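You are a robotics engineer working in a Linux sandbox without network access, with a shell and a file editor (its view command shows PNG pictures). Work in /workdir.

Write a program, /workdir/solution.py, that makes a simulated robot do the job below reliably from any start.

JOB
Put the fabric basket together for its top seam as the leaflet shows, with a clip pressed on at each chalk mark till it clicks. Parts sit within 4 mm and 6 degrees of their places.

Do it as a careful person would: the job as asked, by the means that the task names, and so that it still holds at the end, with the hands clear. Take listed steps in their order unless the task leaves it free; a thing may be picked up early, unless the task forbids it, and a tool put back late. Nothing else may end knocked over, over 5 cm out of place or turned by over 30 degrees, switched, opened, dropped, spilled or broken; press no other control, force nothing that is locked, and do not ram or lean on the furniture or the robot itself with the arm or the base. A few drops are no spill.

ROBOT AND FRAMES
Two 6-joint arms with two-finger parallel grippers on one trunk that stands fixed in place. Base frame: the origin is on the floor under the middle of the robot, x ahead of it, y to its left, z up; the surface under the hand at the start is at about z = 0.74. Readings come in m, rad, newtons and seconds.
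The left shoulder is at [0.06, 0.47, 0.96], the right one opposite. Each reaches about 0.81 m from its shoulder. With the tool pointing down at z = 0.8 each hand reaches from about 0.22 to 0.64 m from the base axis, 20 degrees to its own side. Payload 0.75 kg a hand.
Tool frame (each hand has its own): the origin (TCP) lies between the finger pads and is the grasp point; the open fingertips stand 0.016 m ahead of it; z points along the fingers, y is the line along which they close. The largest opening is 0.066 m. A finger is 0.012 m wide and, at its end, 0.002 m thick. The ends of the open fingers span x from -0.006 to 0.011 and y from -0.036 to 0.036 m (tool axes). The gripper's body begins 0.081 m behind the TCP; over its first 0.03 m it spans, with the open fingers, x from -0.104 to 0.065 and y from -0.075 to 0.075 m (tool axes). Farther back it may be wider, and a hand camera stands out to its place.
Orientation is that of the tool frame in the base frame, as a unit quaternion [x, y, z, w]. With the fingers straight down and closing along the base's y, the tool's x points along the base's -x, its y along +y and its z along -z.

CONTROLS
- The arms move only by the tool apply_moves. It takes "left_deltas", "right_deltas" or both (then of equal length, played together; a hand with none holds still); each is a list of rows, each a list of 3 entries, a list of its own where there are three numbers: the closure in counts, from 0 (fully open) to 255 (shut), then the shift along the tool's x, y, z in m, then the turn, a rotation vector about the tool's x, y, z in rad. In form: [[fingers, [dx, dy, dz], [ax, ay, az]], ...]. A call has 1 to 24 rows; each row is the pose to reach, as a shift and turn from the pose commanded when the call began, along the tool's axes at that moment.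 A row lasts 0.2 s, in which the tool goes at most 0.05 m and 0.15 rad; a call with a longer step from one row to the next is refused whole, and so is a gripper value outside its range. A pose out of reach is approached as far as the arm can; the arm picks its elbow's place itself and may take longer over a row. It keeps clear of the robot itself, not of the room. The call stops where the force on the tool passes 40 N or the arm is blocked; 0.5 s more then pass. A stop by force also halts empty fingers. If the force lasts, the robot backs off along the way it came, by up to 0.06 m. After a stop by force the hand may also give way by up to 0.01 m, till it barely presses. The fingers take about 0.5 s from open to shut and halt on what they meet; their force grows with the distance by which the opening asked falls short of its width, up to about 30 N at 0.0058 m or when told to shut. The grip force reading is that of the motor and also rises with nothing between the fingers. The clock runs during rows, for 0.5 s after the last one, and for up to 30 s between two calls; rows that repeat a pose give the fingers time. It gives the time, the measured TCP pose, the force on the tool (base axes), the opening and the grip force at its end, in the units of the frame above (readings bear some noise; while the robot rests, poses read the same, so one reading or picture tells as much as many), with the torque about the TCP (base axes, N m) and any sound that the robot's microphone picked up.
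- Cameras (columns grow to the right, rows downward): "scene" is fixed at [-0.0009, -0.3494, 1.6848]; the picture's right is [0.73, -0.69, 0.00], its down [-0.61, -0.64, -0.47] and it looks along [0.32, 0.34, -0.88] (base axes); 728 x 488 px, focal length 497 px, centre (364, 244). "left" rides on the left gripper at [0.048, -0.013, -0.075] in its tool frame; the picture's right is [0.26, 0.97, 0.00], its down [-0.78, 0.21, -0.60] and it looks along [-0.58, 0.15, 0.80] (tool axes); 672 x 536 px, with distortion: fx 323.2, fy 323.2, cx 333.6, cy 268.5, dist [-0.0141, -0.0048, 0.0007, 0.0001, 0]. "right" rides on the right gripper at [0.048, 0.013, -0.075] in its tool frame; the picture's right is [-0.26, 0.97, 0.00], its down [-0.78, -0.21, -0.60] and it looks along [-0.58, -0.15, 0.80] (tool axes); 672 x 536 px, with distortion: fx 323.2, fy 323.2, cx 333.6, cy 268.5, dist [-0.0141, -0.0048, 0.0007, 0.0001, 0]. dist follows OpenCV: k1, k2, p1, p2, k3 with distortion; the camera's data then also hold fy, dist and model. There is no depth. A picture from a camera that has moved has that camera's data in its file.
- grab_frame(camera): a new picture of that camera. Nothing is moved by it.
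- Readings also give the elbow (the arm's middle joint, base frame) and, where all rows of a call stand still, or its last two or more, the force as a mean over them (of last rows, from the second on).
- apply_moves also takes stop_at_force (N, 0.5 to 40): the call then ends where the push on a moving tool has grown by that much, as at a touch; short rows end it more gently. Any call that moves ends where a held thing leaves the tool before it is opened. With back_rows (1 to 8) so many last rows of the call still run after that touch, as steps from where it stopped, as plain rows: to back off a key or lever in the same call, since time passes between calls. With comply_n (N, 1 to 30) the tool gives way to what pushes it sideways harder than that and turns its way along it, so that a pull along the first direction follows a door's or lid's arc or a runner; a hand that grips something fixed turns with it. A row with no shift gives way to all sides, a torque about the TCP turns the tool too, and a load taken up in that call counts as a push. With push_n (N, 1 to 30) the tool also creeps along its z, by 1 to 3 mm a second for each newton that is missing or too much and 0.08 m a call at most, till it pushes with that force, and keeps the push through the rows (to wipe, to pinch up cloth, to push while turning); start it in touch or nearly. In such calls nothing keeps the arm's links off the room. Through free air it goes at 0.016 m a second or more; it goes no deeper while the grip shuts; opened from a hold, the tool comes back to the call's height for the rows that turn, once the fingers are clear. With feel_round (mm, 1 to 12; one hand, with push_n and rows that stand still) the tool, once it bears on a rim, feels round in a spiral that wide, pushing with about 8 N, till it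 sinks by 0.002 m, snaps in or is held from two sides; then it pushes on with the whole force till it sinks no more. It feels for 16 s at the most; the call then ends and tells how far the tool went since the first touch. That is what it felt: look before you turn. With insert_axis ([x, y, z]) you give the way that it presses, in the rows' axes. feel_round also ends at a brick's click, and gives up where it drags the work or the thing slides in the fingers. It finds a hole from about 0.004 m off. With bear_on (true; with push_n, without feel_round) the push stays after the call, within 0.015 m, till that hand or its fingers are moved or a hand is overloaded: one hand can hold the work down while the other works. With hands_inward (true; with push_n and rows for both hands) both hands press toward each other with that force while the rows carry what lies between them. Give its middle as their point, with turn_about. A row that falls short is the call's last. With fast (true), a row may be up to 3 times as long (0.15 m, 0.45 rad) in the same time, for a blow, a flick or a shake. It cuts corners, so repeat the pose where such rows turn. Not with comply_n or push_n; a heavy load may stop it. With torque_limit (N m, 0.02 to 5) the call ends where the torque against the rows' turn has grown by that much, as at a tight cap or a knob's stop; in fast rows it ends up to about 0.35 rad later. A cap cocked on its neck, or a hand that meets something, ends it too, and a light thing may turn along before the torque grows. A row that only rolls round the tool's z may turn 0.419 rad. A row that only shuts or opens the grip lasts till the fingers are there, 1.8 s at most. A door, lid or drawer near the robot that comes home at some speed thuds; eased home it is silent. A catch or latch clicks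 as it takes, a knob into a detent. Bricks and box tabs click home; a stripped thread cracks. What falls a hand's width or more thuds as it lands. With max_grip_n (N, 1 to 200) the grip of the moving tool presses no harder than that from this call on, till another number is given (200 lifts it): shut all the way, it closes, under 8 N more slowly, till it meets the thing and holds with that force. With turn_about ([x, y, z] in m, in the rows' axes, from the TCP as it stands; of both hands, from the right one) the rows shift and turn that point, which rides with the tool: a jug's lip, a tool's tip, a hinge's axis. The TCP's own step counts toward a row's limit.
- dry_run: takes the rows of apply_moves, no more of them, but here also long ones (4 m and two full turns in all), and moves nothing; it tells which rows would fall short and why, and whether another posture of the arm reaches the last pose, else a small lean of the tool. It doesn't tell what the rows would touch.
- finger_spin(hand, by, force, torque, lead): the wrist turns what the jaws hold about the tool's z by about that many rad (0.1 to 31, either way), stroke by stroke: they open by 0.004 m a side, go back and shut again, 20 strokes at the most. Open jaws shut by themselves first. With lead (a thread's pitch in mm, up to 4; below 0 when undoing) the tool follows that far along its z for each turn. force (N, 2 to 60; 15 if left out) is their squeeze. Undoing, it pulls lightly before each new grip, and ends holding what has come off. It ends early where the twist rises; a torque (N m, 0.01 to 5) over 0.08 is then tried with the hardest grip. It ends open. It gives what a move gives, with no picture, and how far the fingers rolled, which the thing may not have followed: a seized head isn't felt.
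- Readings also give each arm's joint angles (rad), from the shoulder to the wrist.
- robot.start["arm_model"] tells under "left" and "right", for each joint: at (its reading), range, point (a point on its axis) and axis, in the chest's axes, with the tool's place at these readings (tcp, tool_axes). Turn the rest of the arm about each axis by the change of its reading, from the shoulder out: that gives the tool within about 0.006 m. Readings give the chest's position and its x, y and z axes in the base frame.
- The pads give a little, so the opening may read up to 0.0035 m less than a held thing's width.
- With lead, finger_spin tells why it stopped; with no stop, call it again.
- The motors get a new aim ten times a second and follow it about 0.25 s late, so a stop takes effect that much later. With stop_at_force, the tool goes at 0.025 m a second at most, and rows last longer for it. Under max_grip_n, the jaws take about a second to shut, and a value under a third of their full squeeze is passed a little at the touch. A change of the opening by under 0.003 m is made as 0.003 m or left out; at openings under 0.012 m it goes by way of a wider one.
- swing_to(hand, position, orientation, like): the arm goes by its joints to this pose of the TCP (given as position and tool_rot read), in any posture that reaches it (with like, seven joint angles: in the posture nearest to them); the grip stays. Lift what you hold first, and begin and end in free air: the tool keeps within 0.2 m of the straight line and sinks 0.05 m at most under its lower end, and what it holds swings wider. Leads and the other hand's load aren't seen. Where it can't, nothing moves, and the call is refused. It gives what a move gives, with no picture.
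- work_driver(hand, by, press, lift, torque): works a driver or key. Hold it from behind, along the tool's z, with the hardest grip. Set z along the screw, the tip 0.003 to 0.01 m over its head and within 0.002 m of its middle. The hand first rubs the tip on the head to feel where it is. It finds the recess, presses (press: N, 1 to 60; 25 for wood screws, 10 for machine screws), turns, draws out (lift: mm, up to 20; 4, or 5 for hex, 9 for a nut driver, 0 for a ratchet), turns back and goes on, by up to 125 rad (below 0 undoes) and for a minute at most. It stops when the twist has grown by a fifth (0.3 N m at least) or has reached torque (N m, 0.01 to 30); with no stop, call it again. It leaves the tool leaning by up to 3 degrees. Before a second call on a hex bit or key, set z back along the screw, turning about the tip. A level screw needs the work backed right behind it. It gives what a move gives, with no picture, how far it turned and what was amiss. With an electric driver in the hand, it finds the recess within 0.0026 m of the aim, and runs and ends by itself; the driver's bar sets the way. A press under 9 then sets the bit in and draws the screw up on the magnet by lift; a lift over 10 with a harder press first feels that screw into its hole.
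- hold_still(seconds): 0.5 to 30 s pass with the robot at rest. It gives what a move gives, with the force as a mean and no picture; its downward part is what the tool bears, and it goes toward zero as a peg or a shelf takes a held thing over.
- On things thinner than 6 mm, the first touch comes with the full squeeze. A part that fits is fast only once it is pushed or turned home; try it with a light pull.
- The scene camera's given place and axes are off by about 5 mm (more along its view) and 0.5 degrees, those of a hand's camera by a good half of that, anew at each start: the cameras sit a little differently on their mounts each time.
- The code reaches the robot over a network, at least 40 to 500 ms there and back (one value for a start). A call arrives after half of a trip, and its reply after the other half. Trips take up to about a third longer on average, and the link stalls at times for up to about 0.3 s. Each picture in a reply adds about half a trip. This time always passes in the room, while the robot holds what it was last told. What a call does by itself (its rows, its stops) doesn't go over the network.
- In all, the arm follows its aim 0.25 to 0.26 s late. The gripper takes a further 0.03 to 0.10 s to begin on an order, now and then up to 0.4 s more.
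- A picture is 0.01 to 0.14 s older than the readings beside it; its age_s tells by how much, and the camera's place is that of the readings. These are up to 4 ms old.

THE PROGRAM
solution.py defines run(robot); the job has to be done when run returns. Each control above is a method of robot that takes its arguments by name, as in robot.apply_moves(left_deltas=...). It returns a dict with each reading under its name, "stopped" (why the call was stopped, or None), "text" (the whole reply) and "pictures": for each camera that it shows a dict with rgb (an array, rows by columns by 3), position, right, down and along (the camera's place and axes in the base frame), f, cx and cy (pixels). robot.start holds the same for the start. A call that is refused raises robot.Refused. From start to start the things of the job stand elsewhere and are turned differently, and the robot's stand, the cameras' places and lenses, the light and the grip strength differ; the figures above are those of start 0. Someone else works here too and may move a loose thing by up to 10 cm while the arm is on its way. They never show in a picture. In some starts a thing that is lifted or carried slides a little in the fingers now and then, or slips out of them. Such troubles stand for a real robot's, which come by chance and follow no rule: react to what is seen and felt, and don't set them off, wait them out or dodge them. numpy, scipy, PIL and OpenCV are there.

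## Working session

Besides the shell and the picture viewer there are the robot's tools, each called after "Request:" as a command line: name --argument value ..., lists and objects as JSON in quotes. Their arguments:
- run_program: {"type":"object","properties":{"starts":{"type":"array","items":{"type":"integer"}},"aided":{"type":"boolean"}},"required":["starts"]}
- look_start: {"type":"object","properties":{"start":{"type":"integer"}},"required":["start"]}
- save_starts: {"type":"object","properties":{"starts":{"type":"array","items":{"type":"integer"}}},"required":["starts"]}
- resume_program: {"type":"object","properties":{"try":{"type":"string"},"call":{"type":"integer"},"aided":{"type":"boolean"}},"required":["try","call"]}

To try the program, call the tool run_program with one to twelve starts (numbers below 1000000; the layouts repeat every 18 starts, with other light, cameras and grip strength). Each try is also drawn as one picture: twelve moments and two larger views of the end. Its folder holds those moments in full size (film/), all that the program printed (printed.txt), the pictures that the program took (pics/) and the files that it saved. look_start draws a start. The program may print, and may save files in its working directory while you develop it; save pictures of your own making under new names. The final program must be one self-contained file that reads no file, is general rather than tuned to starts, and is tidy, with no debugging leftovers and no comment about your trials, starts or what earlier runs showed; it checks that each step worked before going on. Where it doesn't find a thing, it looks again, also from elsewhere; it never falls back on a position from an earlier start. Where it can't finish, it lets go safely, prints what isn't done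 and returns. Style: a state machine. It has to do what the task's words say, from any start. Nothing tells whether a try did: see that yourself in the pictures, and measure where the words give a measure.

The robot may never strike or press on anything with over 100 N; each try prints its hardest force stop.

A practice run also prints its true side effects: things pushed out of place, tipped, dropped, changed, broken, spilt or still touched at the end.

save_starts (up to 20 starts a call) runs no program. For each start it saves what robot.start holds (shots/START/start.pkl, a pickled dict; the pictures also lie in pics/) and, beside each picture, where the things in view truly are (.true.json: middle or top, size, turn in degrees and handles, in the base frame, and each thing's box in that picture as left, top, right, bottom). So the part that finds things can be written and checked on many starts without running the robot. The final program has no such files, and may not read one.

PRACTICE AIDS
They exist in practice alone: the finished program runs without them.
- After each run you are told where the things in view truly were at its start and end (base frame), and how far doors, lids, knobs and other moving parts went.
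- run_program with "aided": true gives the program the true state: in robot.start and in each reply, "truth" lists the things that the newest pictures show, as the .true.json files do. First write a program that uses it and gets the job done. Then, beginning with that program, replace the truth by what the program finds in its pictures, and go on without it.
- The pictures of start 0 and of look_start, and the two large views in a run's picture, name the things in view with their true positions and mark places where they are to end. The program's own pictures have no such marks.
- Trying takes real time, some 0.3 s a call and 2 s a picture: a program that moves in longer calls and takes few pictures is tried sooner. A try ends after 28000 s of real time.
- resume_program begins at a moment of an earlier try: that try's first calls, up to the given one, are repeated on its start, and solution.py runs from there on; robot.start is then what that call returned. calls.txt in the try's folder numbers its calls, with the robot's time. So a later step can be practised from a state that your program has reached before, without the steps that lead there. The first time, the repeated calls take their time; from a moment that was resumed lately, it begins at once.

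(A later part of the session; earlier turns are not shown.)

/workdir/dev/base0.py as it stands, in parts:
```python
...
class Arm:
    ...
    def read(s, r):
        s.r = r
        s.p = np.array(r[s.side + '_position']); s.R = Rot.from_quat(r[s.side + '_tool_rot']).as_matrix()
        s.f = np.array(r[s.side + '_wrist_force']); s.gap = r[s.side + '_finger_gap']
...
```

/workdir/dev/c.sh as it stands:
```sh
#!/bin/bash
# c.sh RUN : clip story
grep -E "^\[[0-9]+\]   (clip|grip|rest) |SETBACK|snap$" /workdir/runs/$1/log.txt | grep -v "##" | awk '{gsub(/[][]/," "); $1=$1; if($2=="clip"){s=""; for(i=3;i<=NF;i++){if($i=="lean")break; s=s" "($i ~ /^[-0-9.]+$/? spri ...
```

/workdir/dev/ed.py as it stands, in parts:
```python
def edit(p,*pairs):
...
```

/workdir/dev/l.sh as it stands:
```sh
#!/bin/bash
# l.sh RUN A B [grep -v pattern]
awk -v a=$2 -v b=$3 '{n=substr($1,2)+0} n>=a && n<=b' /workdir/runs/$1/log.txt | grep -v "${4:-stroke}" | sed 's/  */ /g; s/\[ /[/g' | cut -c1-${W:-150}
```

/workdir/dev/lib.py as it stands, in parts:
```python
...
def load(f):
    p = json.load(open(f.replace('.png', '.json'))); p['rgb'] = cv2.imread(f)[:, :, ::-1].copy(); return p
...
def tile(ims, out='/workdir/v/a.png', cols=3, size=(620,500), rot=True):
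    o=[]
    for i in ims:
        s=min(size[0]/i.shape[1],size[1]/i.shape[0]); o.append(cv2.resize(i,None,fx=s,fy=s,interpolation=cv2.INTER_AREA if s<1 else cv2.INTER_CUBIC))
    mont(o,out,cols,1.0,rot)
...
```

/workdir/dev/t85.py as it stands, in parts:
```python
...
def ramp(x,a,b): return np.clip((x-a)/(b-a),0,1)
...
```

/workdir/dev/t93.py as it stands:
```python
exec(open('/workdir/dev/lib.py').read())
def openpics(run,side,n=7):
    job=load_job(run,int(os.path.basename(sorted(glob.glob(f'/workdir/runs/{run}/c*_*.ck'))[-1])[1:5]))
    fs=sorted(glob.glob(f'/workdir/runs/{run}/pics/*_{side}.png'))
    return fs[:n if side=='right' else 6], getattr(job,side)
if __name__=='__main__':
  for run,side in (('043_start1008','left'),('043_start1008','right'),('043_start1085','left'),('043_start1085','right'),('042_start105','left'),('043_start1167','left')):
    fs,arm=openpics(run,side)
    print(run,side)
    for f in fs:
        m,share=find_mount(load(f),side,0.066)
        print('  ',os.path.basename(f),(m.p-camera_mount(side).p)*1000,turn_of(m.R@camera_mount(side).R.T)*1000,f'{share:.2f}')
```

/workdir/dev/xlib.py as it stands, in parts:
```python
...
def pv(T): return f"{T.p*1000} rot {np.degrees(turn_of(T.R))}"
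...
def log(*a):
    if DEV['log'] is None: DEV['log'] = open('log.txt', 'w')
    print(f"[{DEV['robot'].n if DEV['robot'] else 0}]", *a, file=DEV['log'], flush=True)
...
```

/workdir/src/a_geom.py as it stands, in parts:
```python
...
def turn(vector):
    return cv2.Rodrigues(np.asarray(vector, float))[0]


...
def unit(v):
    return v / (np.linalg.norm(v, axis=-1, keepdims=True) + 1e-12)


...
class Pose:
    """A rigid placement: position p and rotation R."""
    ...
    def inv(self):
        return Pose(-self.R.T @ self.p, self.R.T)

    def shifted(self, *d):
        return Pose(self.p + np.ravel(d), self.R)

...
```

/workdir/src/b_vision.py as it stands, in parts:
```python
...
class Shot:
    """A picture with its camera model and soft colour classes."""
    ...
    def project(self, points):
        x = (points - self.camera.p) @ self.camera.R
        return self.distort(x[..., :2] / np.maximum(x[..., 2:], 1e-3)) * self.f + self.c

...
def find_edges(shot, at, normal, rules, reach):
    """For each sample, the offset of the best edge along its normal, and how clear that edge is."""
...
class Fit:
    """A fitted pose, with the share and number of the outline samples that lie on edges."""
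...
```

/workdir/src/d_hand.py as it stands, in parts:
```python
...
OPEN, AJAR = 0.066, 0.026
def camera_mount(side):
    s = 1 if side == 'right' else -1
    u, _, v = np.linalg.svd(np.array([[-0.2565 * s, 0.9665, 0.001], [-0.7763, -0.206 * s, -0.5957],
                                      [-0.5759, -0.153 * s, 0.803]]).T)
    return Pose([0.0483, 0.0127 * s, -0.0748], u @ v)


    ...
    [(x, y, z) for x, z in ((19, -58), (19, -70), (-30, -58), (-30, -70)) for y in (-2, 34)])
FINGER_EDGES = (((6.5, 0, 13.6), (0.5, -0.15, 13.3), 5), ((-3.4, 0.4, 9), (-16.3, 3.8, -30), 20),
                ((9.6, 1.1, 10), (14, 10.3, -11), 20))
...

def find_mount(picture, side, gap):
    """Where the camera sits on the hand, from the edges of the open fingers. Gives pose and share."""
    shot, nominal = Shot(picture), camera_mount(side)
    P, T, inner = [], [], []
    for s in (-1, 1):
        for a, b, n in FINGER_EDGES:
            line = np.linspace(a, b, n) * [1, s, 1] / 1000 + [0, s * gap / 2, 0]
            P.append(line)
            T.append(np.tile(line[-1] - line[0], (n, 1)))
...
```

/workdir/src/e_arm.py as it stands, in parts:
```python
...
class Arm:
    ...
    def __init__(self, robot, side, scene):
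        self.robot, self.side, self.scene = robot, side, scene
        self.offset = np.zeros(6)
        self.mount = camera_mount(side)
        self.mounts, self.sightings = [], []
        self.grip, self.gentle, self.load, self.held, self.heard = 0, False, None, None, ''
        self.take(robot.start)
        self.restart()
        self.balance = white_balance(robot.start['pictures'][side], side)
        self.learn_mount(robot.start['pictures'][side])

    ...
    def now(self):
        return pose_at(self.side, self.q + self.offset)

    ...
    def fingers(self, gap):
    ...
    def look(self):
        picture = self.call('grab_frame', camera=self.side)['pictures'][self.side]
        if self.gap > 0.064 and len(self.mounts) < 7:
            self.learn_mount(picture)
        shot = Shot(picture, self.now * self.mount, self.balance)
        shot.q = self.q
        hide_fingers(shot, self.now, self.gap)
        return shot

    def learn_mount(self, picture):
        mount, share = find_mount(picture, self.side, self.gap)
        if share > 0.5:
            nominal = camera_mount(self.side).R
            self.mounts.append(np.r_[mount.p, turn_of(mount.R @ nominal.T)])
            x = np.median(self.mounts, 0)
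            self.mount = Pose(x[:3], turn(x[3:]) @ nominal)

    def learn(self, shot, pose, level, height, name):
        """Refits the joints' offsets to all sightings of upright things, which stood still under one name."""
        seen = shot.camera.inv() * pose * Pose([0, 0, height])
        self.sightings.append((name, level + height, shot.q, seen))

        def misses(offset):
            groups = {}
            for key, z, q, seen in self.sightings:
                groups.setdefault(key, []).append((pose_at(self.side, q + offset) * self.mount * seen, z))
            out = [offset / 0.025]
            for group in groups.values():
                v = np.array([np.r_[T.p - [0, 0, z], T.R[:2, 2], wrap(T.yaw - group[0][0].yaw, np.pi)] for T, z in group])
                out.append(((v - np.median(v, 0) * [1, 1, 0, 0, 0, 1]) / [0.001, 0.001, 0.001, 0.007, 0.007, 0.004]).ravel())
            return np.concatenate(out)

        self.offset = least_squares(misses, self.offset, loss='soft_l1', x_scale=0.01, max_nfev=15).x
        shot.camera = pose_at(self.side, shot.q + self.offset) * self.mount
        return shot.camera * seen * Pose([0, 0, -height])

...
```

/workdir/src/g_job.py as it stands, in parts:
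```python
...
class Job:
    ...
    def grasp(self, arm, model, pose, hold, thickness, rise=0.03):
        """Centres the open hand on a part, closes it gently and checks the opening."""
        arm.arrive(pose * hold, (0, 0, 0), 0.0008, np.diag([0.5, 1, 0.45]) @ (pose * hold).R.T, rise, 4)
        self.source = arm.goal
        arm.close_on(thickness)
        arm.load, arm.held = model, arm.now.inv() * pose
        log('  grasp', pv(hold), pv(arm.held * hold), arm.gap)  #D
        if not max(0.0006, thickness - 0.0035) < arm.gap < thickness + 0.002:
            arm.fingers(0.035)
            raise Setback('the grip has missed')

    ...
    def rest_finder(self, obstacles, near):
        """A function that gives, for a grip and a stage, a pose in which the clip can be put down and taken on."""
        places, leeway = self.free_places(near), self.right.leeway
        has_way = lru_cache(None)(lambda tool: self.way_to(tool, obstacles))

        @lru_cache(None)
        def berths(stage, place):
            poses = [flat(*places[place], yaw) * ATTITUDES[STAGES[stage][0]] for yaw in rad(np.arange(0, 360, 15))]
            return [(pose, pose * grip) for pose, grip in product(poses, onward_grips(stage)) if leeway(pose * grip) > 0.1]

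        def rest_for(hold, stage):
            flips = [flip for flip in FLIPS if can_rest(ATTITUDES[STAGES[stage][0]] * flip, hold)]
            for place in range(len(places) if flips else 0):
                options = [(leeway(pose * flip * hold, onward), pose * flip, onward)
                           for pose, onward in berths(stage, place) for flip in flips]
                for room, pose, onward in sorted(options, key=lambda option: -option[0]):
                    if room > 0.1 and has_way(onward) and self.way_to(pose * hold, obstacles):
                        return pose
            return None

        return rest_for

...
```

View /workdir/v/a.png

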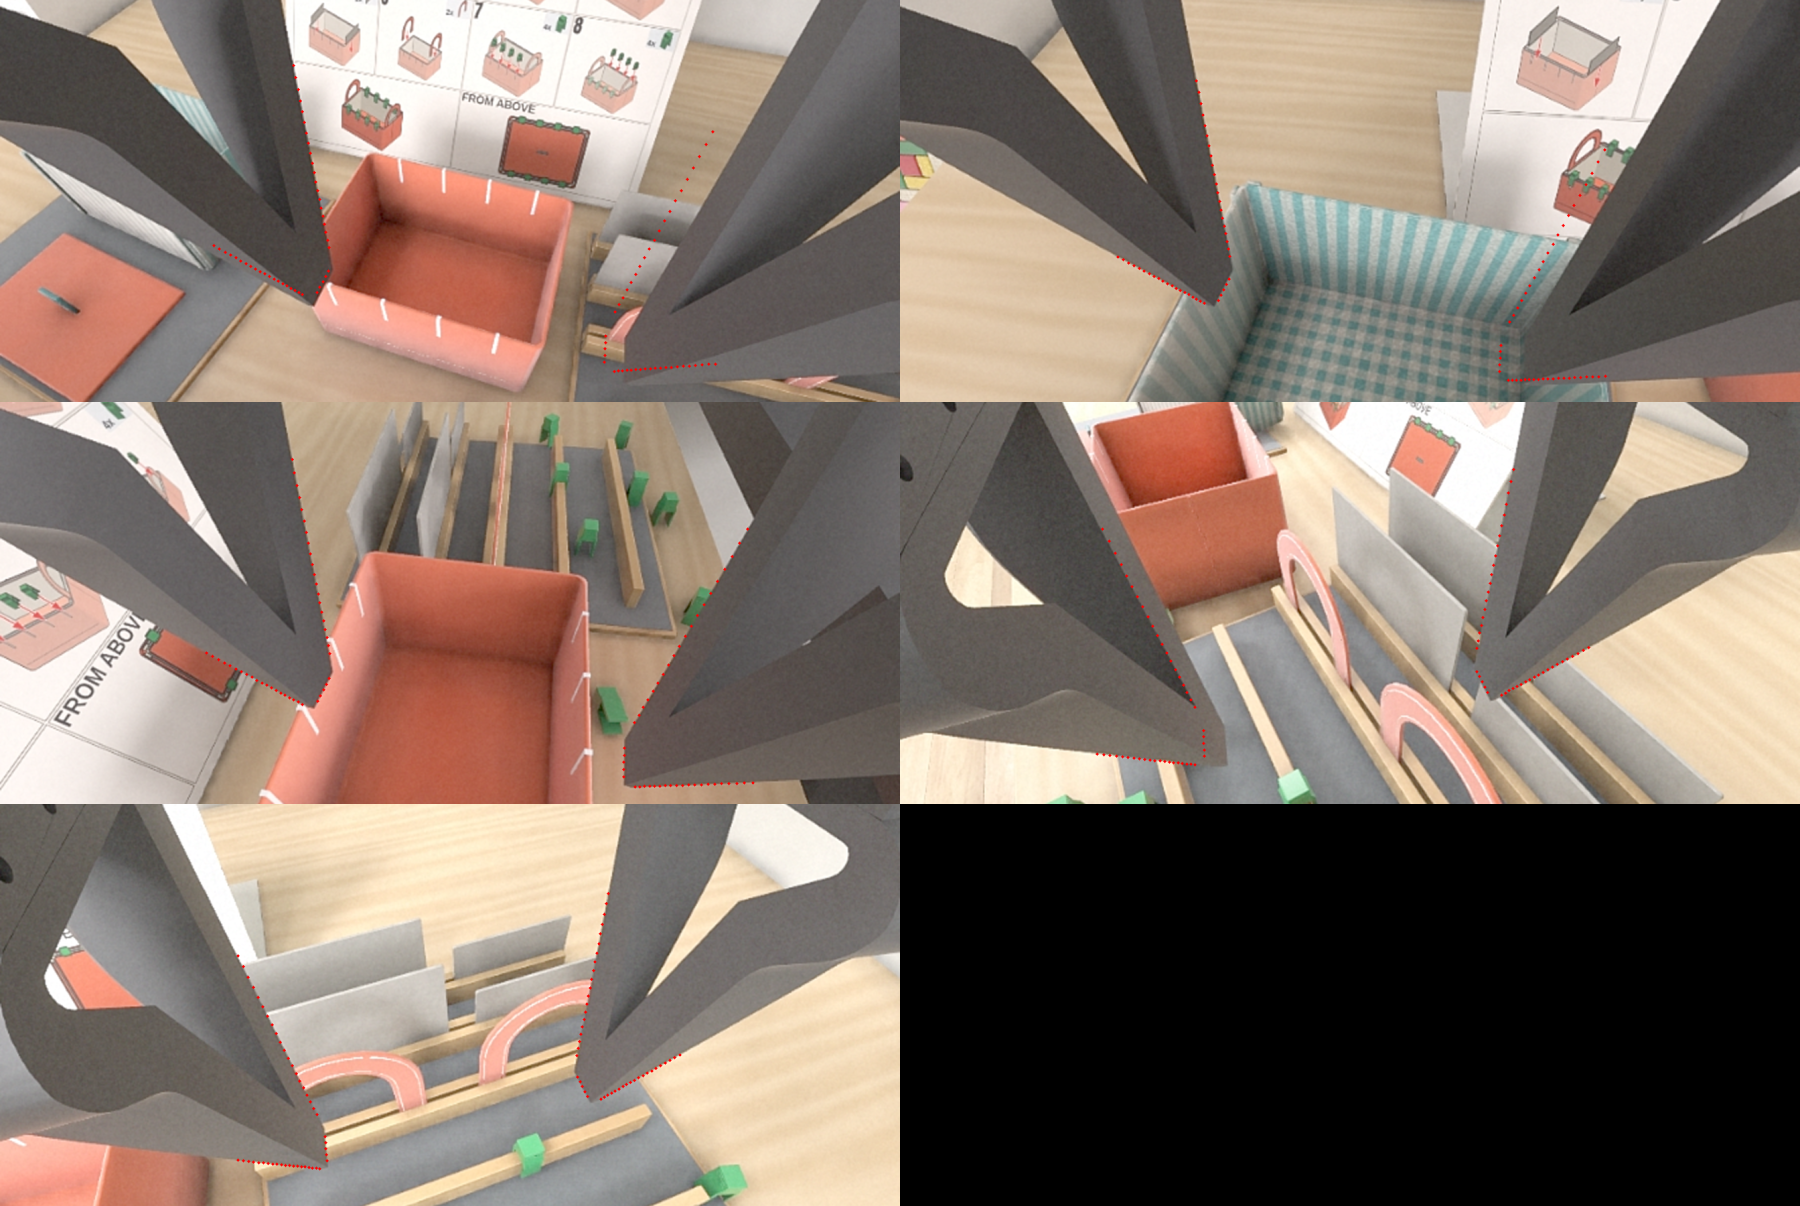

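```bash
cd /workdir && cat > dev/t95.py <<'EOF'
__name__='x'
exec(open('/workdir/dev/t93.py').read())
old=find_mount
FINGER_EDGES = (((6.5, 0, 13.6), (0.5, -0.15, 13.3), 12), ((-3.4, 0.4, 9), (-16.3, 3.8, -30), 20),
                ((9.6, 1.1, 10), (14, 10.3, -11), 20))
def new(picture, side, gap=0.066):
    shot, nominal = Shot(picture), camera_mount(side)
    P, T, inner = [], [], []
    for s in (-1, 1):
        for a, b, n in FINGER_EDGES:
            line = np.linspace(a, b, n) * [1, s, 1] / 1000 + [0, s * gap / 2, 0]
            P.append(line)
            T.append(np.tile(line[-1] - line[0], (n, 1)))
            inner.append(np.tile([0.002, s * (gap / 2 + 0.003), -0.005], (n, 1)))
    P, T, inner = np.vstack(P), np.vstack(T), np.vstack(inner)
    spread, rules = np.array([0.002, 0.002, 0.003, 0.007, 0.007, 0.007]), [('light', -1)] * len(P)

    def seen(x, points=P):
        shot.camera = Pose(nominal.p + x[:3], turn(x[3:]) @ nominal.R)
        return shot.project(points)

    def fit_from(x):
        for reach in (18, 8, 4, 2):
            at = seen(x)
            normal = unit((seen(x, P + 0.01 * T) - at)[:, ::-1] * [1, -1])
            normal *= np.sign(((at - seen(x, inner)) * normal).sum(1))[:, None]
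            J = np.stack([((seen(x + 1e-6 * e) - at) * normal).sum(1) / 1e-6 for e in np.eye(6)], 1)
            offset, clear = find_edges(shot, at, normal, rules, reach)
            for width in np.geomspace(reach, max(0.2 * reach, 0.7), 5):
                miss = offset + ((at - seen(x)) * normal).sum(1)
                weight = ramp(clear, 0.05, 0.3) / (1 + (miss / width) ** 2) / (1 + width) ** 2
                x = x + np.linalg.solve(J.T @ (J * weight[:, None]) + np.diag(spread ** -2), J.T @ (weight * miss) - x / spread ** 2)
        return np.mean(clear * (np.abs(miss) < 1.5)), x

    fits = [fit_from(np.r_[nominal.R @ [a, 0, b], 0, 0, 0]) for a in (-0.004, 0, 0.004) for b in (-0.006, 0, 0.006)]
    share, x = max(fits, key=lambda f: f[0])
    seen(x)
    return shot.camera, share, sorted([f[0] for f in fits if np.linalg.norm(f[1][:3]-x[:3])>0.001]+[0])[-1]
if sys.argv[1:]:
  for run in sorted(glob.glob('/workdir/runs/04[123]_start*'))[int(sys.argv[1])::2]:
    run=os.path.basename(run)
    for side in ('left','right'):
        fs,arm=openpics(run,side); ps=[load(f) for f in fs]; t=time.time()
        single=[new(p,side) for p in ps]; t=(time.time()-t)/len(ps)
        means=[new(dict(ps[0],rgb=np.mean([p['rgb'] for p in ps[:k]],0).astype(np.float32)),side) for k in (2,3,5,len(ps))]
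        ref=means[-1][0]
        print(run,side[0],np.round((ref.p-camera_mount(side).p)*1000,1),'old %.1f'%(np.linalg.norm(arm.mount.p-ref.p)*1000),'single',np.round([np.linalg.norm(m[0].p-ref.p)*1000 for m in single],1),'means',np.round([np.linalg.norm(m[0].p-ref.p)*1000 for m in means[:-1]],1),'%.2f %.2f'%means[-1][1:],'%.2fs'%t,flush=True)
EOF
export OMP_NUM_THREADS=1 OPENBLAS_NUM_THREADS=1; (python3 dev/t95.py 0 > v/o0.txt &  python3 dev/t95.py 1 > v/o1.txt; wait); cat v/o0.txt v/o1.txt | sed 's/  */ /g; s/\[ /[/g; s/start//'
```

```text
041_55 l [2.7 -2. -7.2] old 0.2 single [2.5 0. 0.1 0.1 0.1 0.2] means [0. 0. 0.] 0.87 0.67 0.22s
041_55 r [0.1 -0.1 -0.7] old 0.1 single [0.1 0.1 8.7 0.3 0. 0.2 0.1] means [0.1 0. 0. ] 0.81 0.60 0.26s
041_59 l [-0.4 1.9 -0.8] old 0.3 single [0.1 0.1 0.1 0.1 0.2 0.1] means [0.1 0. 0. ] 0.79 0.00 0.20s
041_59 r [-1.3 1.7 0.6] old 0.2 single [0.1 0.1 0.1 5.5 0.2 0. 0. ] means [0.1 0.1 0. ] 0.87 0.63 0.16s
041_68 l [-1.8 -0.1 0.2] old 0.1 single [0.1 0.1 0.3 0.1 0.2 0. ] means [0. 0. 0.] 0.96 0.00 0.22s
041_68 r [1.5 -2.7 0.1] old 0.0 single [0.2 0.1 0. 0.1 0.1 0.1 0.1] means [0.1 0.1 0. ] 0.87 0.00 0.13s
041_72 l [3.5 -2.2 -3. ] old 0.5 single [0.3 0.1 0.3 0.2 0.2 0.2] means [0. 0.1 0. ] 0.64 0.55 0.19s
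041_72 r [-3.5 -0. 6.4] old 0.1 single [0. 0.1 0.2 0.1 4.9 0.1 0. ] means [0.1 0.1 0. ] 0.91 0.62 0.17s
041_75 l [-2.9 -0.2 -0.4] old 0.1 single [0.3 0. 0.1 0. 0.2 0.2] means [0. 0. 0.] 0.88 0.61 0.17s
041_75 r [-2.3 -0.7 0.8] old 0.0 single [0. 0.1 0.1 0.1 0.1 0.1 0. ] means [0. 0. 0.] 0.87 0.45 0.29s
042_100 l [0.3 -0.7 -0.9] old 0.1 single [0.2 0.1 0.2 0.1 0.2 0.2] means [0. 0. 0.] 0.92 0.68 0.23s
042_100 r [-4.9 0.3 -1.9] old 0.3 single [0.2 0.1 0.1 0.1 0. 0. 0.1] means [0. 0. 0.] 0.85 0.40 0.17s
042_103 l [-2.4 -1.2 3.6] old 0.1 single [0. 0.1 0.1 0.2 0.2 0.1] means [0.1 0.1 0. ] 0.76 0.48 0.18s
042_103 r [-4.5 -0.5 1.1] old 0.1 single [0.1 1.2 0.3 0.5 0. 0.1 0.2] means [0. 0.1 0. ] 0.82 0.40 0.33s
042_107 l [-1.6 0.7 -4.1] old 0.1 single [0.2 0.1 0.2 0. 0.1 0.1] means [0.1 0.1 0. ] 0.81 0.00 0.25s
042_107 r [2.4 0.3 -4. ] old 0.2 single [0.1 0.2 0. 1. 0.1 0. 0.1] means [0. 0. 0.] 0.93 0.66 0.27s
042_92 l [-4.3 1.6 5.5] old 0.3 single [0. 0.1 0.1 0.1 0.1 0.1] means [0.1 0.1 0. ] 0.79 0.52 0.20s
042_92 r [4.5 3. -5.7] old 0.2 single [0.1 0.1 0.1 0.1 0. 0.1 0.1] means [0. 0. 0.] 0.91 0.70 0.25s
042_96 l [-3.5 0.1 -0.7] old 0.1 single [0.1 0.1 0.2 0. 0.2 0.1] means [0.1 0. 0. ] 0.89 0.37 0.18s
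042_96 r [-2.9 -2.2 -0.4] old 0.1 single [0.1 0. 0.1 0.1 0.1 0. 0.1] means [0. 0. 0.] 0.91 0.45 0.14s
042_98 l [5.1 -2.2 -7.3] old 0.1 single [0.2 0. 0.1 0.1 0.2 0.2] means [0. 0. 0.] 0.85 0.66 0.31s
042_98 r [1.2 2.5 -4.7] old 0.2 single [0.1 0. 8.3 0.3 0.1 7.6 0.1] means [0. 0. 0.] 0.79 0.63 0.22s
043_1008 l [-3.8 4.3 4.5] old 8.6 single [0.2 9.5 0.1 0.1 0.1 0.7] means [0.1 0.1 0. ] 0.90 0.49 0.14s
043_1008 r [1.4 2.5 -3.8] old 0.2 single [0. 0. 0.1 8.1 0.3 0. 7.6] means [0. 0. 0.] 0.81 0.67 0.18s
043_1046 l [3.2 -4.3 -6.6] old 0.3 single [0.2 7.2 0.2 0.1 0.2 0.1] means [0. 0. 0.] 0.80 0.63 0.30s
043_1046 r [-0.2 -0.9 -5.2] old 0.3 single [0. 0.1 0.1 8.3 0.1 0. 0.3] means [0. 0. 0.] 0.82 0.59 0.18s
043_1085 l [4.8 -3.3 -5.3] old 0.1 single [0.1 0. 7.6 0. 0.2 0. ] means [0.1 0. 0. ] 0.93 0.79 0.18s
043_1085 r [3.2 1.8 -8. ] old 0.1 single [0. 0. 0. 8.1 0.1 0.1 0.1] means [0. 0. 0.] 0.97 0.78 0.27s
043_1128 l [-2.9 3.1 0.7] old 0.3 single [0. 0.1 0.1 0.1 0.1 0.1] means [0.1 0. 0. ] 0.79 0.53 0.26s
043_1128 r [1.3 2.2 3.9] old 0.1 single [0.1 0.2 0.1 0.1 0.1 6.1 0.1] means [0.1 0.1 0.1] 0.81 0.60 0.21s
043_1167 l [0.9 -0.2 -1.9] old 0.2 single [0.3 0. 0.2 0.1 0.1 0.2] means [0.1 0. 0. ] 0.81 0.57 0.21s
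043_1167 r [-0.8 -1.2 0.9] old 0.2 single [0. 0.1 0.1 0.2 0.1 3.3 0.1] means [0. 0. 0.] 0.88 0.00 0.20s
043_1205 l [-2.4 1.8 0.3] old 0.1 single [0.1 0.1 0.2 0.1 0. 0.2] means [0. 0. 0.] 0.87 0.37 0.25s
043_1205 r [2. 1. -1.6] old 0.0 single [0.1 0.1 0. 8.2 0.1 0. 0.1] means [0.1 0. 0. ] 0.86 0.63 0.31s
041_57 l [-4.6 -1.2 -1.8] old 0.2 single [2.4 0.2 0.2 0.1 0.2 0.1] means [0. 0. 0.] 0.74 0.42 0.22s
041_57 r [-1.9 -2.4 0.9] old 0.1 single [0.1 0.1 0.2 0.1 0. 0.1 0.1] means [0.1 0.1 0. ] 0.79 0.42 0.30s
041_66 l [4.3 -3. -6. ] old 0.3 single [0.2 0.1 0.2 0.1 0.5 0.4] means [0.1 0.1 0. ] 0.73 0.56 0.29s
041_66 r [1.3 0.5 -2.9] old 0.2 single [0.2 0.1 11.6 0.2 0.1 0.2 0.1] means [0.1 0.1 0. ] 0.89 0.71 0.21s
041_70 l [4.6 -3. -6.7] old 0.3 single [0.1 0.1 0.1 0.1 0.1 0.1] means [0.1 0. 0. ] 0.88 0.69 0.22s
041_70 r [0.5 0.7 -3.1] old 0.3 single [0.1 0.1 0.1 0.1 0.2 0.1 0.2] means [0. 0. 0.] 0.82 0.55 0.15s
041_73 l [-2.4 -0.6 1.5] old 0.0 single [0. 0.1 0.1 0.1 0.1 0.2] means [0. 0. 0.] 0.91 0.58 0.22s
041_73 r [-1. -2.6 -2.5] old 0.1 single [0.1 0. 0.1 0.2 0.1 0.1 0. ] means [0. 0. 0.] 0.92 0.47 0.22s
041_76 l [-1.2 -0.1 -2.6] old 0.2 single [0.1 0. 0.2 0. 0.1 0.1] means [0. 0.1 0. ] 0.90 0.69 0.20s
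041_76 r [-1.4 -2.2 1. ] old 0.2 single [0.1 0. 0.1 0.1 0.1 0.1 0. ] means [0. 0. 0.] 1.00 0.00 0.22s
042_101 l [0.9 -0.1 -7.6] old 0.2 single [0.1 0.1 0. 0.1 0.2 0.1] means [0. 0. 0.] 0.85 0.63 0.20s
042_101 r [-0.3 0.7 0.8] old 0.1 single [0.1 0.1 0.1 0.1 8.4 0.1 0. ] means [0.1 0.1 0. ] 0.92 0.73 0.17s
042_105 l [-0.9 -1. -0.7] old 0.1 single [0.6 0. 0. 0.2 0.3 0.1] means [0.1 0.1 0. ] 0.87 0.68 0.13s
042_105 r [-0.8 0.1 1.5] old 0.2 single [0. 0. 0.1 0.1 0. 8.2 0.1] means [0. 0. 0.] 0.94 0.69 0.19s
042_111 l [1.1 3.3 -0.9] old 0.0 single [0.2 0. 0.1 0. 0. 0. ] means [0. 0. 0.] 0.81 0.16 0.32s
042_111 r [4. 3.3 -6.5] old 0.2 single [0. 0.2 8. 0.2 0.1 7.6 0.1] means [0.1 0.1 0. ] 0.78 0.63 0.24s
042_93 l [-2. -0.2 2.8] old 0.1 single [0.1 0. 0.1 0.1 0.2 0. ] means [0. 0. 0.] 0.88 0.58 0.21s
042_93 r [0.3 -0.6 -1.1] old 0.2 single [0. 0.1 0.1 0.1 0. 0. 0.1] means [0. 0. 0.] 0.92 0.70 0.27s
042_97 l [1.9 1.8 -4.4] old 0.2 single [0.1 0. 0.1 0. 0.1 0.1] means [0. 0. 0.] 0.98 0.77 0.17s
042_97 r [-1. 0.6 -0.6] old 0.1 single [0.1 0.1 0.2 0.1 0.2 0.2 0. ] means [0.1 0. 0. ] 0.84 0.64 0.18s
042_99 l [-0.3 -1.5 -4.2] old 0.2 single [0.1 0.1 0.3 0.1 0.1 0. ] means [0. 0.1 0. ] 0.88 0.66 0.18s
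042_99 r [0. 0.5 -3.6] old 0.2 single [0.1 0.2 0.1 8.5 0.1 0. 0.1] means [0.1 0.1 0. ] 0.85 0.61 0.27s
043_1027 l [-2. -1. 4.1] old 0.1 single [0. 0. 0. 0.1 0.1 0.1] means [0. 0. 0.] 1.00 0.72 0.18s
043_1027 r [1. 1. -1.6] old 0.2 single [0.2 0.1 8.4 0.1 0.1 6.8 0. ] means [0.1 0. 0. ] 1.00 0.80 0.20s
043_1066 l [3.5 -4.3 -5.7] old 0.3 single [0.1 0.1 0.2 0.1 0.2 0.2] means [0.1 0. 0. ] 0.81 0.64 0.16s
043_1066 r [2.3 -0.2 -3.1] old 0.2 single [0.1 0.1 0.1 8.7 0.1 0.1 0.1] means [0.1 0.1 0. ] 0.94 0.69 0.18s
043_1104 l [3.4 0.6 -4.6] old 0.0 single [0. 0. 0.1 0.1 0.1 0. ] means [0. 0. 0.] 0.86 0.63 0.25s
043_1104 r [0.5 0.1 -2.7] old 0.1 single [0.1 0.1 0.1 0.1 0.2 0.1 0.1] means [0.1 0.1 0. ] 0.90 0.65 0.24s
043_1148 l [-0.2 2.2 -4.4] old 0.1 single [0.1 0.1 0.2 0. 0.3 0. ] means [0.1 0. 0. ] 0.94 0.00 0.23s
043_1148 r [-3.2 0.4 -2. ] old 0.2 single [0.1 0.1 0.1 0.2 0. 0.1 0.2] means [0. 0. 0.] 0.74 0.26 0.20s
043_1186 l [-2.4 3.1 -1.5] old 0.1 single [0.4 0.1 0.1 0.2 0.1 0. ] means [0.3 0.3 0.1] 0.87 0.40 0.15s
043_1186 r [-0.5 0.6 -0.6] old 0.0 single [0.1 0.1 0.1 0.3 0.2 0.1 0.1] means [0. 0. 0.] 0.85 0.58 0.23s
043_1209 l [-1.4 -1.3 0.6] old 0.1 single [0.4 0.1 0.1 0.2 0.1 0.2] means [0. 0. 0.] 0.80 0.60 0.17s
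043_1209 r [-3.4 2.3 1.9] old 0.2 single [0. 0.1 6.2 0.1 0. 0.1 0.1] means [0. 0. 0.] 0.89 0.65 0.31s
```

```bash
cd /workdir && cat > dev/e90.py <<'EOF'
exec(open('dev/ed.py').read())
edit('d_hand.py',
("(0.5, -0.15, 13.3), 5)","(0.5, -0.15, 13.3), 12)"),
(("def find_mount(picture, side, gap):","@lru_cache\ndef hand_points"),
'''def find_mount(picture, side):
    """Where the camera sits on the hand, from the edges of the open fingers."""
    shot, nominal = Shot(picture), camera_mount(side)
    P, T, inner = [], [], []
    for s, (a, b, n) in product((-1, 1), FINGER_EDGES):
        line = np.linspace(a, b, n) * [1, s, 1] / 1000 + [0, s * OPEN / 2, 0]
        P.append(line)
        T.append(np.tile(line[-1] - line[0], (n, 1)))
        inner.append(np.tile([0.002, s * (OPEN / 2 + 0.003), -0.005], (n, 1)))
    P, T, inner = np.vstack(P), np.vstack(T), np.vstack(inner)
    spread = np.array([0.002, 0.002, 0.003, 0.007, 0.007, 0.007])

    def seen(x, points=P):
        shot.camera = Pose(nominal.p + x[:3], turn(x[3:]) @ nominal.R)
        return shot.project(points)

    def fit_from(x):
        for reach in (18, 8, 4, 2):
            at = seen(x)
            normal = unit((seen(x, P + 0.01 * T) - at)[:, ::-1] * [1, -1])
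            normal *= np.sign(((at - seen(x, inner)) * normal).sum(1))[:, None]
            J = np.stack([((seen(x + 1e-6 * e) - at) * normal).sum(1) / 1e-6 for e in np.eye(6)], 1)
            offset, clear = find_edges(shot, at, normal, [('light', -1)] * len(P), reach)
            for width in np.geomspace(reach, max(0.2 * reach, 0.7), 5):
                miss = offset + ((at - seen(x)) * normal).sum(1)
                weight = ramp(clear, 0.05, 0.3) / (1 + (miss / width) ** 2) / (1 + width) ** 2
                x = x + np.linalg.solve(J.T @ (J * weight[:, None]) + np.diag(spread ** -2),
                                        J.T @ (weight * miss) - x / spread ** 2)
        return Fit(Pose(nominal.p + x[:3], turn(x[3:]) @ nominal.R), np.mean(clear * (np.abs(miss) < 1.5)))

    starts = (np.r_[nominal.R @ [a, 0, b], 0, 0, 0] for a, b in product((-0.004, 0, 0.004), (-0.006, 0, 0.006)))
    return max(map(fit_from, starts), key=lambda fit: fit.share).pose


'''))
edit('e_arm.py',
("        self.mount = camera_mount(side)\n        self.mounts, self.sightings = [], []\n","        self.mount, self.glimpses, self.sightings = None, [], []\n"),
("if self.gap > 0.064 and len(self.mounts) < 7:","if self.gap > 0.064 and len(self.glimpses) < 7:"),
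(("    def learn_mount(self, picture):","    def learn(self, shot"),
'''    def learn_mount(self, picture):
        """In the mean of several pictures the room is blurred, while the open fingers stay sharp."""
        self.glimpses.append(picture['rgb'])
        self.mount = find_mount(dict(picture, rgb=np.mean(self.glimpses, 0, np.float32)), self.side)
        log('  mount', self.side, (self.mount.p - camera_mount(self.side).p) * 1000)  #D

'''))
edit('g_job.py',
("        arm.load, arm.held = model, arm.now.inv() * pose\n        log('  grasp', pv(hold), pv(arm.held * hold), arm.gap)  #D\n",
 "        held = arm.now.inv() * pose\n        arm.load, arm.held = model, held.shifted(0, -held(hold.p)[1], 0)\n        log('  grasp', pv(hold), pv(held * hold), arm.gap)  #D\n"))
EOF
python3 dev/e90.py; sed -n 39,80p dev/xlib.py; cat dev/ed.py; cat src/a_geom.py | sed -n 25,89p
```

```text
def freeze(x):
    if isinstance(x, Scene) and DEV.get('in_scene'): return ('@s',)
    for k, v in globals().items():
        if v is x and k.isupper() and not isinstance(x, (int, float, str, bool, type(None), tuple, np.ndarray)): return ('@g', k)
    if isinstance(x, Counting): return ('@r',)
    if isinstance(x, Shot): return None
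    if type(x) is dict: return ('@d', [(freeze(k), freeze(v)) for k, v in x.items()])
    if type(x) in (list, tuple): return ('@l' if type(x) is list else '@t', [freeze(v) for v in x])
    if type(x).__name__ in globals() and hasattr(x, '__dict__') and type(x).__module__ == Pose.__module__: return ('@o', type(x).__name__, {k: freeze(v) for k, v in x.__dict__.items() if k not in ('reply', 'debug')})
    return x
def thaw(x):
    if type(x) is not tuple: return x
    if x[0] == '@g': return globals()[x[1]]
    if x[0] == '@r': return DEV['robot']
    if x[0] == '@s': return None
    if x[0] == '@d': return {thaw(k): thaw(v) for k, v in x[1]}
    if x[0] in ('@l', '@t'): return (list if x[0] == '@l' else tuple)(thaw(v) for v in x[1])
    o = object.__new__(globals()[x[1]]); o.__dict__.update({k: thaw(v) for k, v in x[2].items()}); return o
def checkpoint(job, state):
    log('STATE', state, f"t={DEV['robot'].last.get('time_s',0):.0f}")
    pickle.dump(DEV.get('moves'), open('moves.pkl', 'wb'))
    DEV['in_scene'] = True; sc = freeze({k: v for k, v in job.scene.__dict__.items() if k != 'arms'})
    pickle.dump(((freeze(job), sc), state), open(f"c{DEV['robot'].n:04d}_{state}.ck", 'wb'))
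RESUME = None
def dev_job(robot):
    if not RESUME:
        DEV['robot'] = Counting(robot); return Job(DEV['robot']), 'survey'
    DEV['robot'] = Counting(robot, RESUME[1]); j, state = pickle.loads(RESUME[0]); job = thaw(j[0])
    job.scene = object.__new__(Scene); job.scene.__dict__.update(thaw(j[1])); job.scene.arms = [job.left, job.right]; job.left.scene = job.right.scene = job.scene; job.place = job.scene.place
    for a in (job.left, job.right): a.heard=''; a.take(robot.start); a.__dict__.setdefault('gentle', False)
    return job, RESUME[2] or state
def edit(p,*pairs):
    p='/workdir/src/'+p; s=open(p).read()
    for a,b in pairs:
        if isinstance(a,tuple):
            assert s.count(a[0])==1,(s.count(a[0]),a[0]); i=s.index(a[0]); j=s.index(a[1],i) if a[1] else len(s); s=s[:i]+b+s[j:]
        else:
            assert s.count(a)==1,(s.count(a),a); s=s.replace(a,b)
    open(p,'w').write(s)
def rx(a):
    return turn([a, 0, 0])


def ry(a):
    return turn([0, a, 0])


def rz(a):
    return turn([0, 0, a])


def unit(v):
    return v / (np.linalg.norm(v, axis=-1, keepdims=True) + 1e-12)


def wrap(a, period=2 * np.pi):
    return (a + period / 2) % period - period / 2


class Pose:
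    """A rigid placement: position p and rotation R."""

    def __init__(self, p=(0, 0, 0), R=None):
        self.p = np.array(p, float)
        self.R = np.eye(3) if R is None else np.array(R, float)

    def __mul__(self, other):
        return Pose(self.p + self.R @ other.p, self.R @ other.R)

    def __call__(self, points):
        return np.asarray(points, float) @ self.R.T + self.p

    def inv(self):
        return Pose(-self.R.T @ self.p, self.R.T)

    def shifted(self, *d):
        return Pose(self.p + np.ravel(d), self.R)

    def turned(self, R, about):
        """Turned by R, given in the outer axes, about an outer point."""
        return Pose(about + R @ (self.p - about), R @ self.R)

    def toward(self, other, share):
        return Pose(self.p + share * (other.p - self.p),
                    self.R @ turn(share * turn_of(self.R.T @ other.R)))

    def apart(self, other):
        return np.linalg.norm(self.p - other.p), np.linalg.norm(turn_of(self.R.T @ other.R))

    @property
    def yaw(self):
        return np.arctan2(self.R[1, 0], self.R[0, 0])

    @property
    def tilt(self):
        return np.arccos(np.clip(self.R[2, 2], -1, 1))


def flat(x, y, z, yaw=0.0):
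    return Pose([x, y, z], rz(yaw))


HALF_TURN = flat(0, 0, 0, np.pi)
FLIPS = (Pose(), HALF_TURN)
```

```bash
cd /workdir && dev/c.sh 043_start1085 | tail -14 | cut -c1-220; grep -n "grip has missed" runs/043_start1085/log.txt; cat src/f_clips.py
```

```text
487 upright 412 -150 748 yaw 159 | grip 0/0 | SNAP 14
509 on a leg 415 -31 740 yaw 174 | grip 1/100 | rest 368 16 752 yaw -90.0 sl 1
532 on a leg 347 16 740 yaw -90 | grip 49/50 | rest 400 17 741 yaw 90.0 sl 50
553 upright 403 18 740 yaw 98 | grip 10/10 | take_clip: the grip has missed
569 upright 338 -37 740 yaw 72 | grip 0/0 | SNAP 14
593 upright 401 18 740 yaw 96 | grip 10/10 | take_clip: the clip is no longer there
603 upright 401 18 740 yaw 99 | grip 10/10 | take_clip: the clip is no longer there
613 upright 401 18 740 yaw 96 | grip 10/10 | take_clip: the clip is no longer there
624 upright 402 18 740 yaw 96 | grip 10/10 | take_clip: the clip is no longer there
634 upright 401 18 740 yaw 99 | grip 10/10 | take_clip: the clip is no longer there
644 upright 400 20 740 yaw 98 | grip 10/10 | take_clip: the clip is no longer there
654 upright 402 17 740 yaw 96 | grip 10/10 | take_clip: the clip is no longer there
664 upright 401 18 740 yaw 99 | grip 10/10 | take_clip: the clip is no longer there
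674 upright 401 18 740 yaw 99 | grip 10/10 | take_clip: the clip is no longer there
555:[562] SETBACK in take_clip: the grip has missed


# ---------------------------------------------------------------- clips

CLIP_MIDDLE = np.array([0, 0, 0.018])
ATTITUDES = {'upright': Pose(), 'on its side': Pose([-0.018, 0, 0.007], ry(rad(90))),
             'on a leg': Pose([0, 0.018, 0.0113], rx(rad(99))), 'on its head': Pose([0, 0, 0.033], rx(np.pi))}

# How a clip is put down on its way to being pressed on, the lean of the next grip and its next attitude; the best first.
STAGES = (('upright', 0, None), ('on its side', 47, 'upright'), ('on a leg', 50, 'upright'), ('on its side', 90, 'on its side'),
          ('on its head', 135, 'on its side'), ('on a leg', 98, 'on a leg'))


def green_spots(shot):
    """The places of green blobs that have about the size of a clip."""
    _, _, stats, middles = cv2.connectedComponentsWithStats((shot.colour('green') > 0.6).astype(np.uint8))
    spots = shot.on_level(middles[1:], TABLE + 0.021)
    area = stats[1:, 4] * (1000 * np.linalg.norm(spots - shot.camera.p, axis=1) / shot.f[0]) ** 2
    return spots[(area > 70) & (area < 2500)]


class Clip:
    """A loose clip: its attitude, and the level frame that it rests on."""

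    def __init__(self, attitude, base, share=1.0):
        self.attitude, self.base, self.share = attitude, base, share

    @property
    def pose(self):
        return self.base * ATTITUDES[self.attitude]

    @property
    def middle(self):
        return self.pose(CLIP_MIDDLE)


def floor_misfit(points, levels, rack):
    """For places and the levels that a clip would rest on there: 0 where the rack allows that, else 1."""
    x, y, _ = rack.inv()(points).T
    out = np.maximum(np.abs(x), np.abs(y)) - 0.1425
    astride = (np.abs(x[:, None] - np.array(CLIP_RAILS) / 1000).min(1) < 0.005) & (np.abs(y) < 0.125)
    return 1.0 - np.select([levels == TABLE, levels == BOARD], [out > -0.003, out < 0.006], astride)


def match_clip(shots, spot, rack, others, reach=0.016):
    """The clip near a spot, from its silhouettes in some pictures."""
    point = np.r_[spot[:2], TABLE + 0.02]
    kinds = [(name, yaw) for name in ATTITUDES for yaw in rad(np.arange(0, 360 if 'its side' in name or 'leg' in name else 180, 15))]
    levels = np.repeat([TABLE, BOARD, RAIL], len(lattice(reach, 0.001)))
    shifts = np.tile(lattice(reach, 0.001), (3, 1)) + (levels - BOARD)[:, None] * UP
    poses = [Clip(name, flat(*point[:2], BOARD, yaw)).pose for name, yaw in kinds]
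    patches = [Patch(shot, point, 1.2, others) for shot in shots]
    scores = sum(patch.scores(CLIP, poses, shifts, 1) for patch in patches)
    scores -= 25 * len(shots) * floor_misfit(point + shifts, levels, rack)
    found = []
    for i in np.argsort(-scores.max(1))[:6]:
        base = flat(*point[:2], BOARD, kinds[i][1]).shifted(shifts[scores[i].argmax()])
        each = [refine_clip(shot, Clip(kinds[i][0], base), others, 0.0025, 9) for shot in shots]
        each[-1].share = np.mean([clip.share for clip in each])
        yaw = np.mean([wrap(clip.base.yaw - base.yaw) for clip in each]) + base.yaw
        found.append(Clip(kinds[i][0], flat(*each[-1].base.p, yaw), each[-1].share))
    log('      match', [(c.attitude, round(np.degrees(c.base.yaw)), round(c.base.p[2] * 1000 - 740), round(float(c.share), 2)) for c in found])  #D
    return max(found, key=lambda clip: clip.share)


def refine_clip(shot, clip, others, reach, swing):
    """A clip's place and turn from one picture, within reach (m) and swing (degrees) of what is known."""
    patch = Patch(shot, clip.middle, 2, others)
    poses = [Clip(clip.attitude, clip.base * flat(0, 0, 0, a)).pose for a in rad(np.arange(-swing, swing + 1, 3))]
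    pose, _ = best_match([patch], CLIP, poses, lattice(reach, 0.0005))
    return Clip(clip.attitude, pose * ATTITUDES[clip.attitude].inv(), patch.overlap(CLIP, pose))


def pinpoint_clip(shot, clip, others):
    """A clip's place from close by, where its size also tells if the arm's own height is amiss."""
    clip = refine_clip(shot, clip, others, 0.008, 0)
    fit = fit_outline(shot, CLIP, clip.pose, (0.005, 0.005, 0.005, 0.02, 0.02, 0.02), (5, 3), pivot=CLIP_MIDDLE)
    shift = fit.pose(CLIP_MIDDLE) - clip.middle
    log('      pinpoint', f'{fit.share:.2f}', shift * 1000)  #D
    trust = ramp(fit.share, 0.5, 0.75) * ramp(abs(shift[2]), 0.001, 0.004) * (abs(shift[2]) < 0.008)
    return Clip(clip.attitude, clip.base.shifted(trust * shift), clip.share)


def held_clip(shot, tool, held):
    """Where a clip sits between the pads, in whose plane it may have slid or turned since it was gripped."""
    guess = tool * held
    middle, angles = guess(CLIP_MIDDLE), np.r_[-32:-7:4, 0, 8:33:4]
    shifts = lattice(0.009, 0.00075, tool.R[:, 0], tool.R[:, 2])
    patch = Patch(shot, middle, 2)
    pose, _ = best_match([patch], CLIP, [guess.turned(turn(rad(a) * tool.R[:, 1]), middle) for a in angles], shifts,
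                         bonus=-6000 * np.linalg.norm(shifts, axis=1) - 1.5 * np.abs(angles)[:, None])
    fit = fit_outline(shot, CLIP, pose, (0.0005, 0.0005, 0.0002, 0.01, 0.003, 0.005), (3,), pivot=CLIP_MIDDLE)
    fit.share = patch.overlap(CLIP, fit.pose)
    return fit


FINGERTIP = np.array([0.003, 0, 0.016])


def clip_grip(closing, lean):
    """A tool pose in a clip's frame. closing 0 or 180: across its legs; lean 0: from over its head (degrees)."""
    R = rz(rad(closing)) @ ry(rad(lean)) @ DOWN
    if closing % 180:
        aim = [0, 0, 0.025] + 0.002 * R[:, 2]
    else:
        aim = [0, 0, 0.0255] if abs(lean) <= 20 else [0, 0, 0.014] + 0.002 * R[:, 2]
    return Pose(aim - R @ FINGERTIP, R)


CLIP_GRIPS = [clip_grip(closing, lean) for closing in (0, 180, 90, 270)
              for lean in (range(-115, 116, 5) if closing % 180 else range(-180, 180, 5))]


def slope(tool):
    """How far (degrees) the fingers are from pointing straight down."""
    return 180 - np.degrees(tool.tilt)


def can_rest(attitude, grip):
    """Whether a grip can take a clip from the bare table in some attitude, or put it there."""
    tool = flat(0, 0, TABLE) * attitude * grip
    return abs(tool.R[2, 1]) < 0.2 and slope(tool) < 56 and clearance(tool, AJAR, []) > 0


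@lru_cache
def onward_grips(stage):
    """The grips that take a clip from one of its stages on to an earlier one."""
    attitude, lean, after = STAGES[stage]
    grips = [g for g in CLIP_GRIPS if abs(slope(g) - lean) < 9 and can_rest(ATTITUDES[attitude], g)]
    if after is None:
        return [g for g in grips if abs(g.R[1, 1]) > 0.9]
    return [g for g in grips if any(can_rest(ATTITUDES[after] * flip, g) for flip in FLIPS)]
```

```bash
cd /workdir && W=190 dev/l.sh 043_start1085 530 602 XXX | grep -v "^\[5[78]"; python3 dev/mont.py -c 3 -s 0.55 runs/043_start1085/d055*_clip.jpg runs/043_start1085/d055*_before.jpg runs/043_start1085/d059*_before.jpg runs/043_start1085/d060*_before.jpg runs/043_start1085/d061*_before.jpg runs/043_start1085/d062*_before.jpg
```

```text
[532] match [('on a leg', -90, 0, 0.94), ('on a leg', 93, 0, 0.83), ('on a leg', 98, 0, 0.8), ('on its side', -177, 0, 0.78), ('on a leg', -84, 0, 0.87), ('on a leg', -96, 0, 0.89)]
[532] clip on a leg [347.44 15.79 740. ] yaw -90.0 lean [0. -0.] 0.94 [-7.07 -4.93 0. ]
[532] grip [0. 12.65 31.7 ] rot [97.52 -97.52 45.48] 49 50
[535] stroke [-3.47 -0.61 -0.69] [1.12 8.76 -4.97]
[536] stroke [-0.36 0.66 0.89] [7.02 2.79 2.15]
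[537] pinpoint 0.81 [2.22 -0.05 -1.32]
[537] before [344.68 14.78 739.86] yaw -90.0 lean [-0. -0.] 0.90
[538] stroke [-0.34 1.16 -0.56] [5.02 2. 0.95]
[539] stroke [-0.11 -0.3 0.1 ] [-1.02 0.16 4.67]
[540] grasp [0. 12.65 31.7 ] rot [97.52 -97.52 45.48] [0.27 -2.8 0.2 ] rot [0.2 0.25 -0.25] 0.013
[541] STATE press_clip t=1112
[541] STATE rest_clip t=1112
[541] rest [400.28 16.64 740.53] yaw 90.0 lean [0. 0.] 50
[544] stroke [0.97 -1. 0.29] [4.66 -5.71 0.96]
[545] down [-0.78 1.07 0.79] [-2.4 -7.2 4. ]
[547] STATE take_clip t=1127
[553] match [('upright', 98, 0, 0.89), ('upright', 96, 0, 0.88), ('upright', 111, 0, 0.78), ('upright', 84, 0, 0.82), ('upright', 9, 0, 0.63), ('on its head', 97, 0, 0.68)]
[553] clip upright [402.54 18.1 740. ] yaw 97.5 lean [0. 0.] 0.89 [0.26 1.45 0. ]
[553] grip [-5.73 -0. 40.74] rot [179.32 -0. 15.69] 10 10
[557] stroke [-0.78 0.54 0.67] [-0.47 2.89 7.63]
[558] pinpoint 0.73 [-0.09 -0.67 -4.19]
[558] before [402.46 15.49 736.21] yaw 97.5 lean [0. 0.] 0.85
[559] stroke [0.5 -0.77 0.05] [-4.06 2.88 3.48]
[560] stroke [-0.15 -0.18 0.13] [0.7 -3.91 2.31]
[561] grasp [-5.73 -0. 40.74] rot [179.32 -0. 15.69] [0.43 1. -3.85] rot [-0.19 0.02 -0.2 ] 0.015
[562] SETBACK in take_clip: the grip has missed
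[562] STATE recover t=1165
[563] STATE take_clip t=1167
[569] match [('upright', 69, 0, 0.86), ('upright', 72, 0, 0.86), ('upright', 54, 0, 0.77), ('upright', 81, 0, 0.83), ('upright', 96, 0, 0.75), ('upright', 39, 0, 0.68)]
[569] clip upright [338.4 -36.95 740. ] yaw 72.0 lean [0. 0.] 0.86 [-0.98 -1.6 0. ]
[569] grip [3. 0. 41.5] rot [0. 180. 0.] 0 0
[593] match [('upright', 94, 0, 0.89), ('upright', 96, 0, 0.9), ('upright', 84, 0, 0.82), ('upright', 111, 0, 0.76), ('upright', 1, 0, 0.63), ('on its head', 93, 0, 0.67)]
[593] clip upright [401.4 17.75 740. ] yaw 96.0 lean [0. 0.] 0.90 [-2.64 0.16 0. ]
[593] grip [0.18 0. 41.78] rot [-0. 170. -0.] 10 10
[596] stroke [-0.04 0.09 -0.11] [1.15 4.09 4.92]
[597] pinpoint 0.73 [0.28 -0.26 0.91]
[597] before [401.4 18.25 740. ] yaw 96.0 lean [0. 0.] 0.45
[597] SETBACK in take_clip: the clip is no longer there
[597] STATE recover t=1235
[598] STATE take_clip t=1237
```

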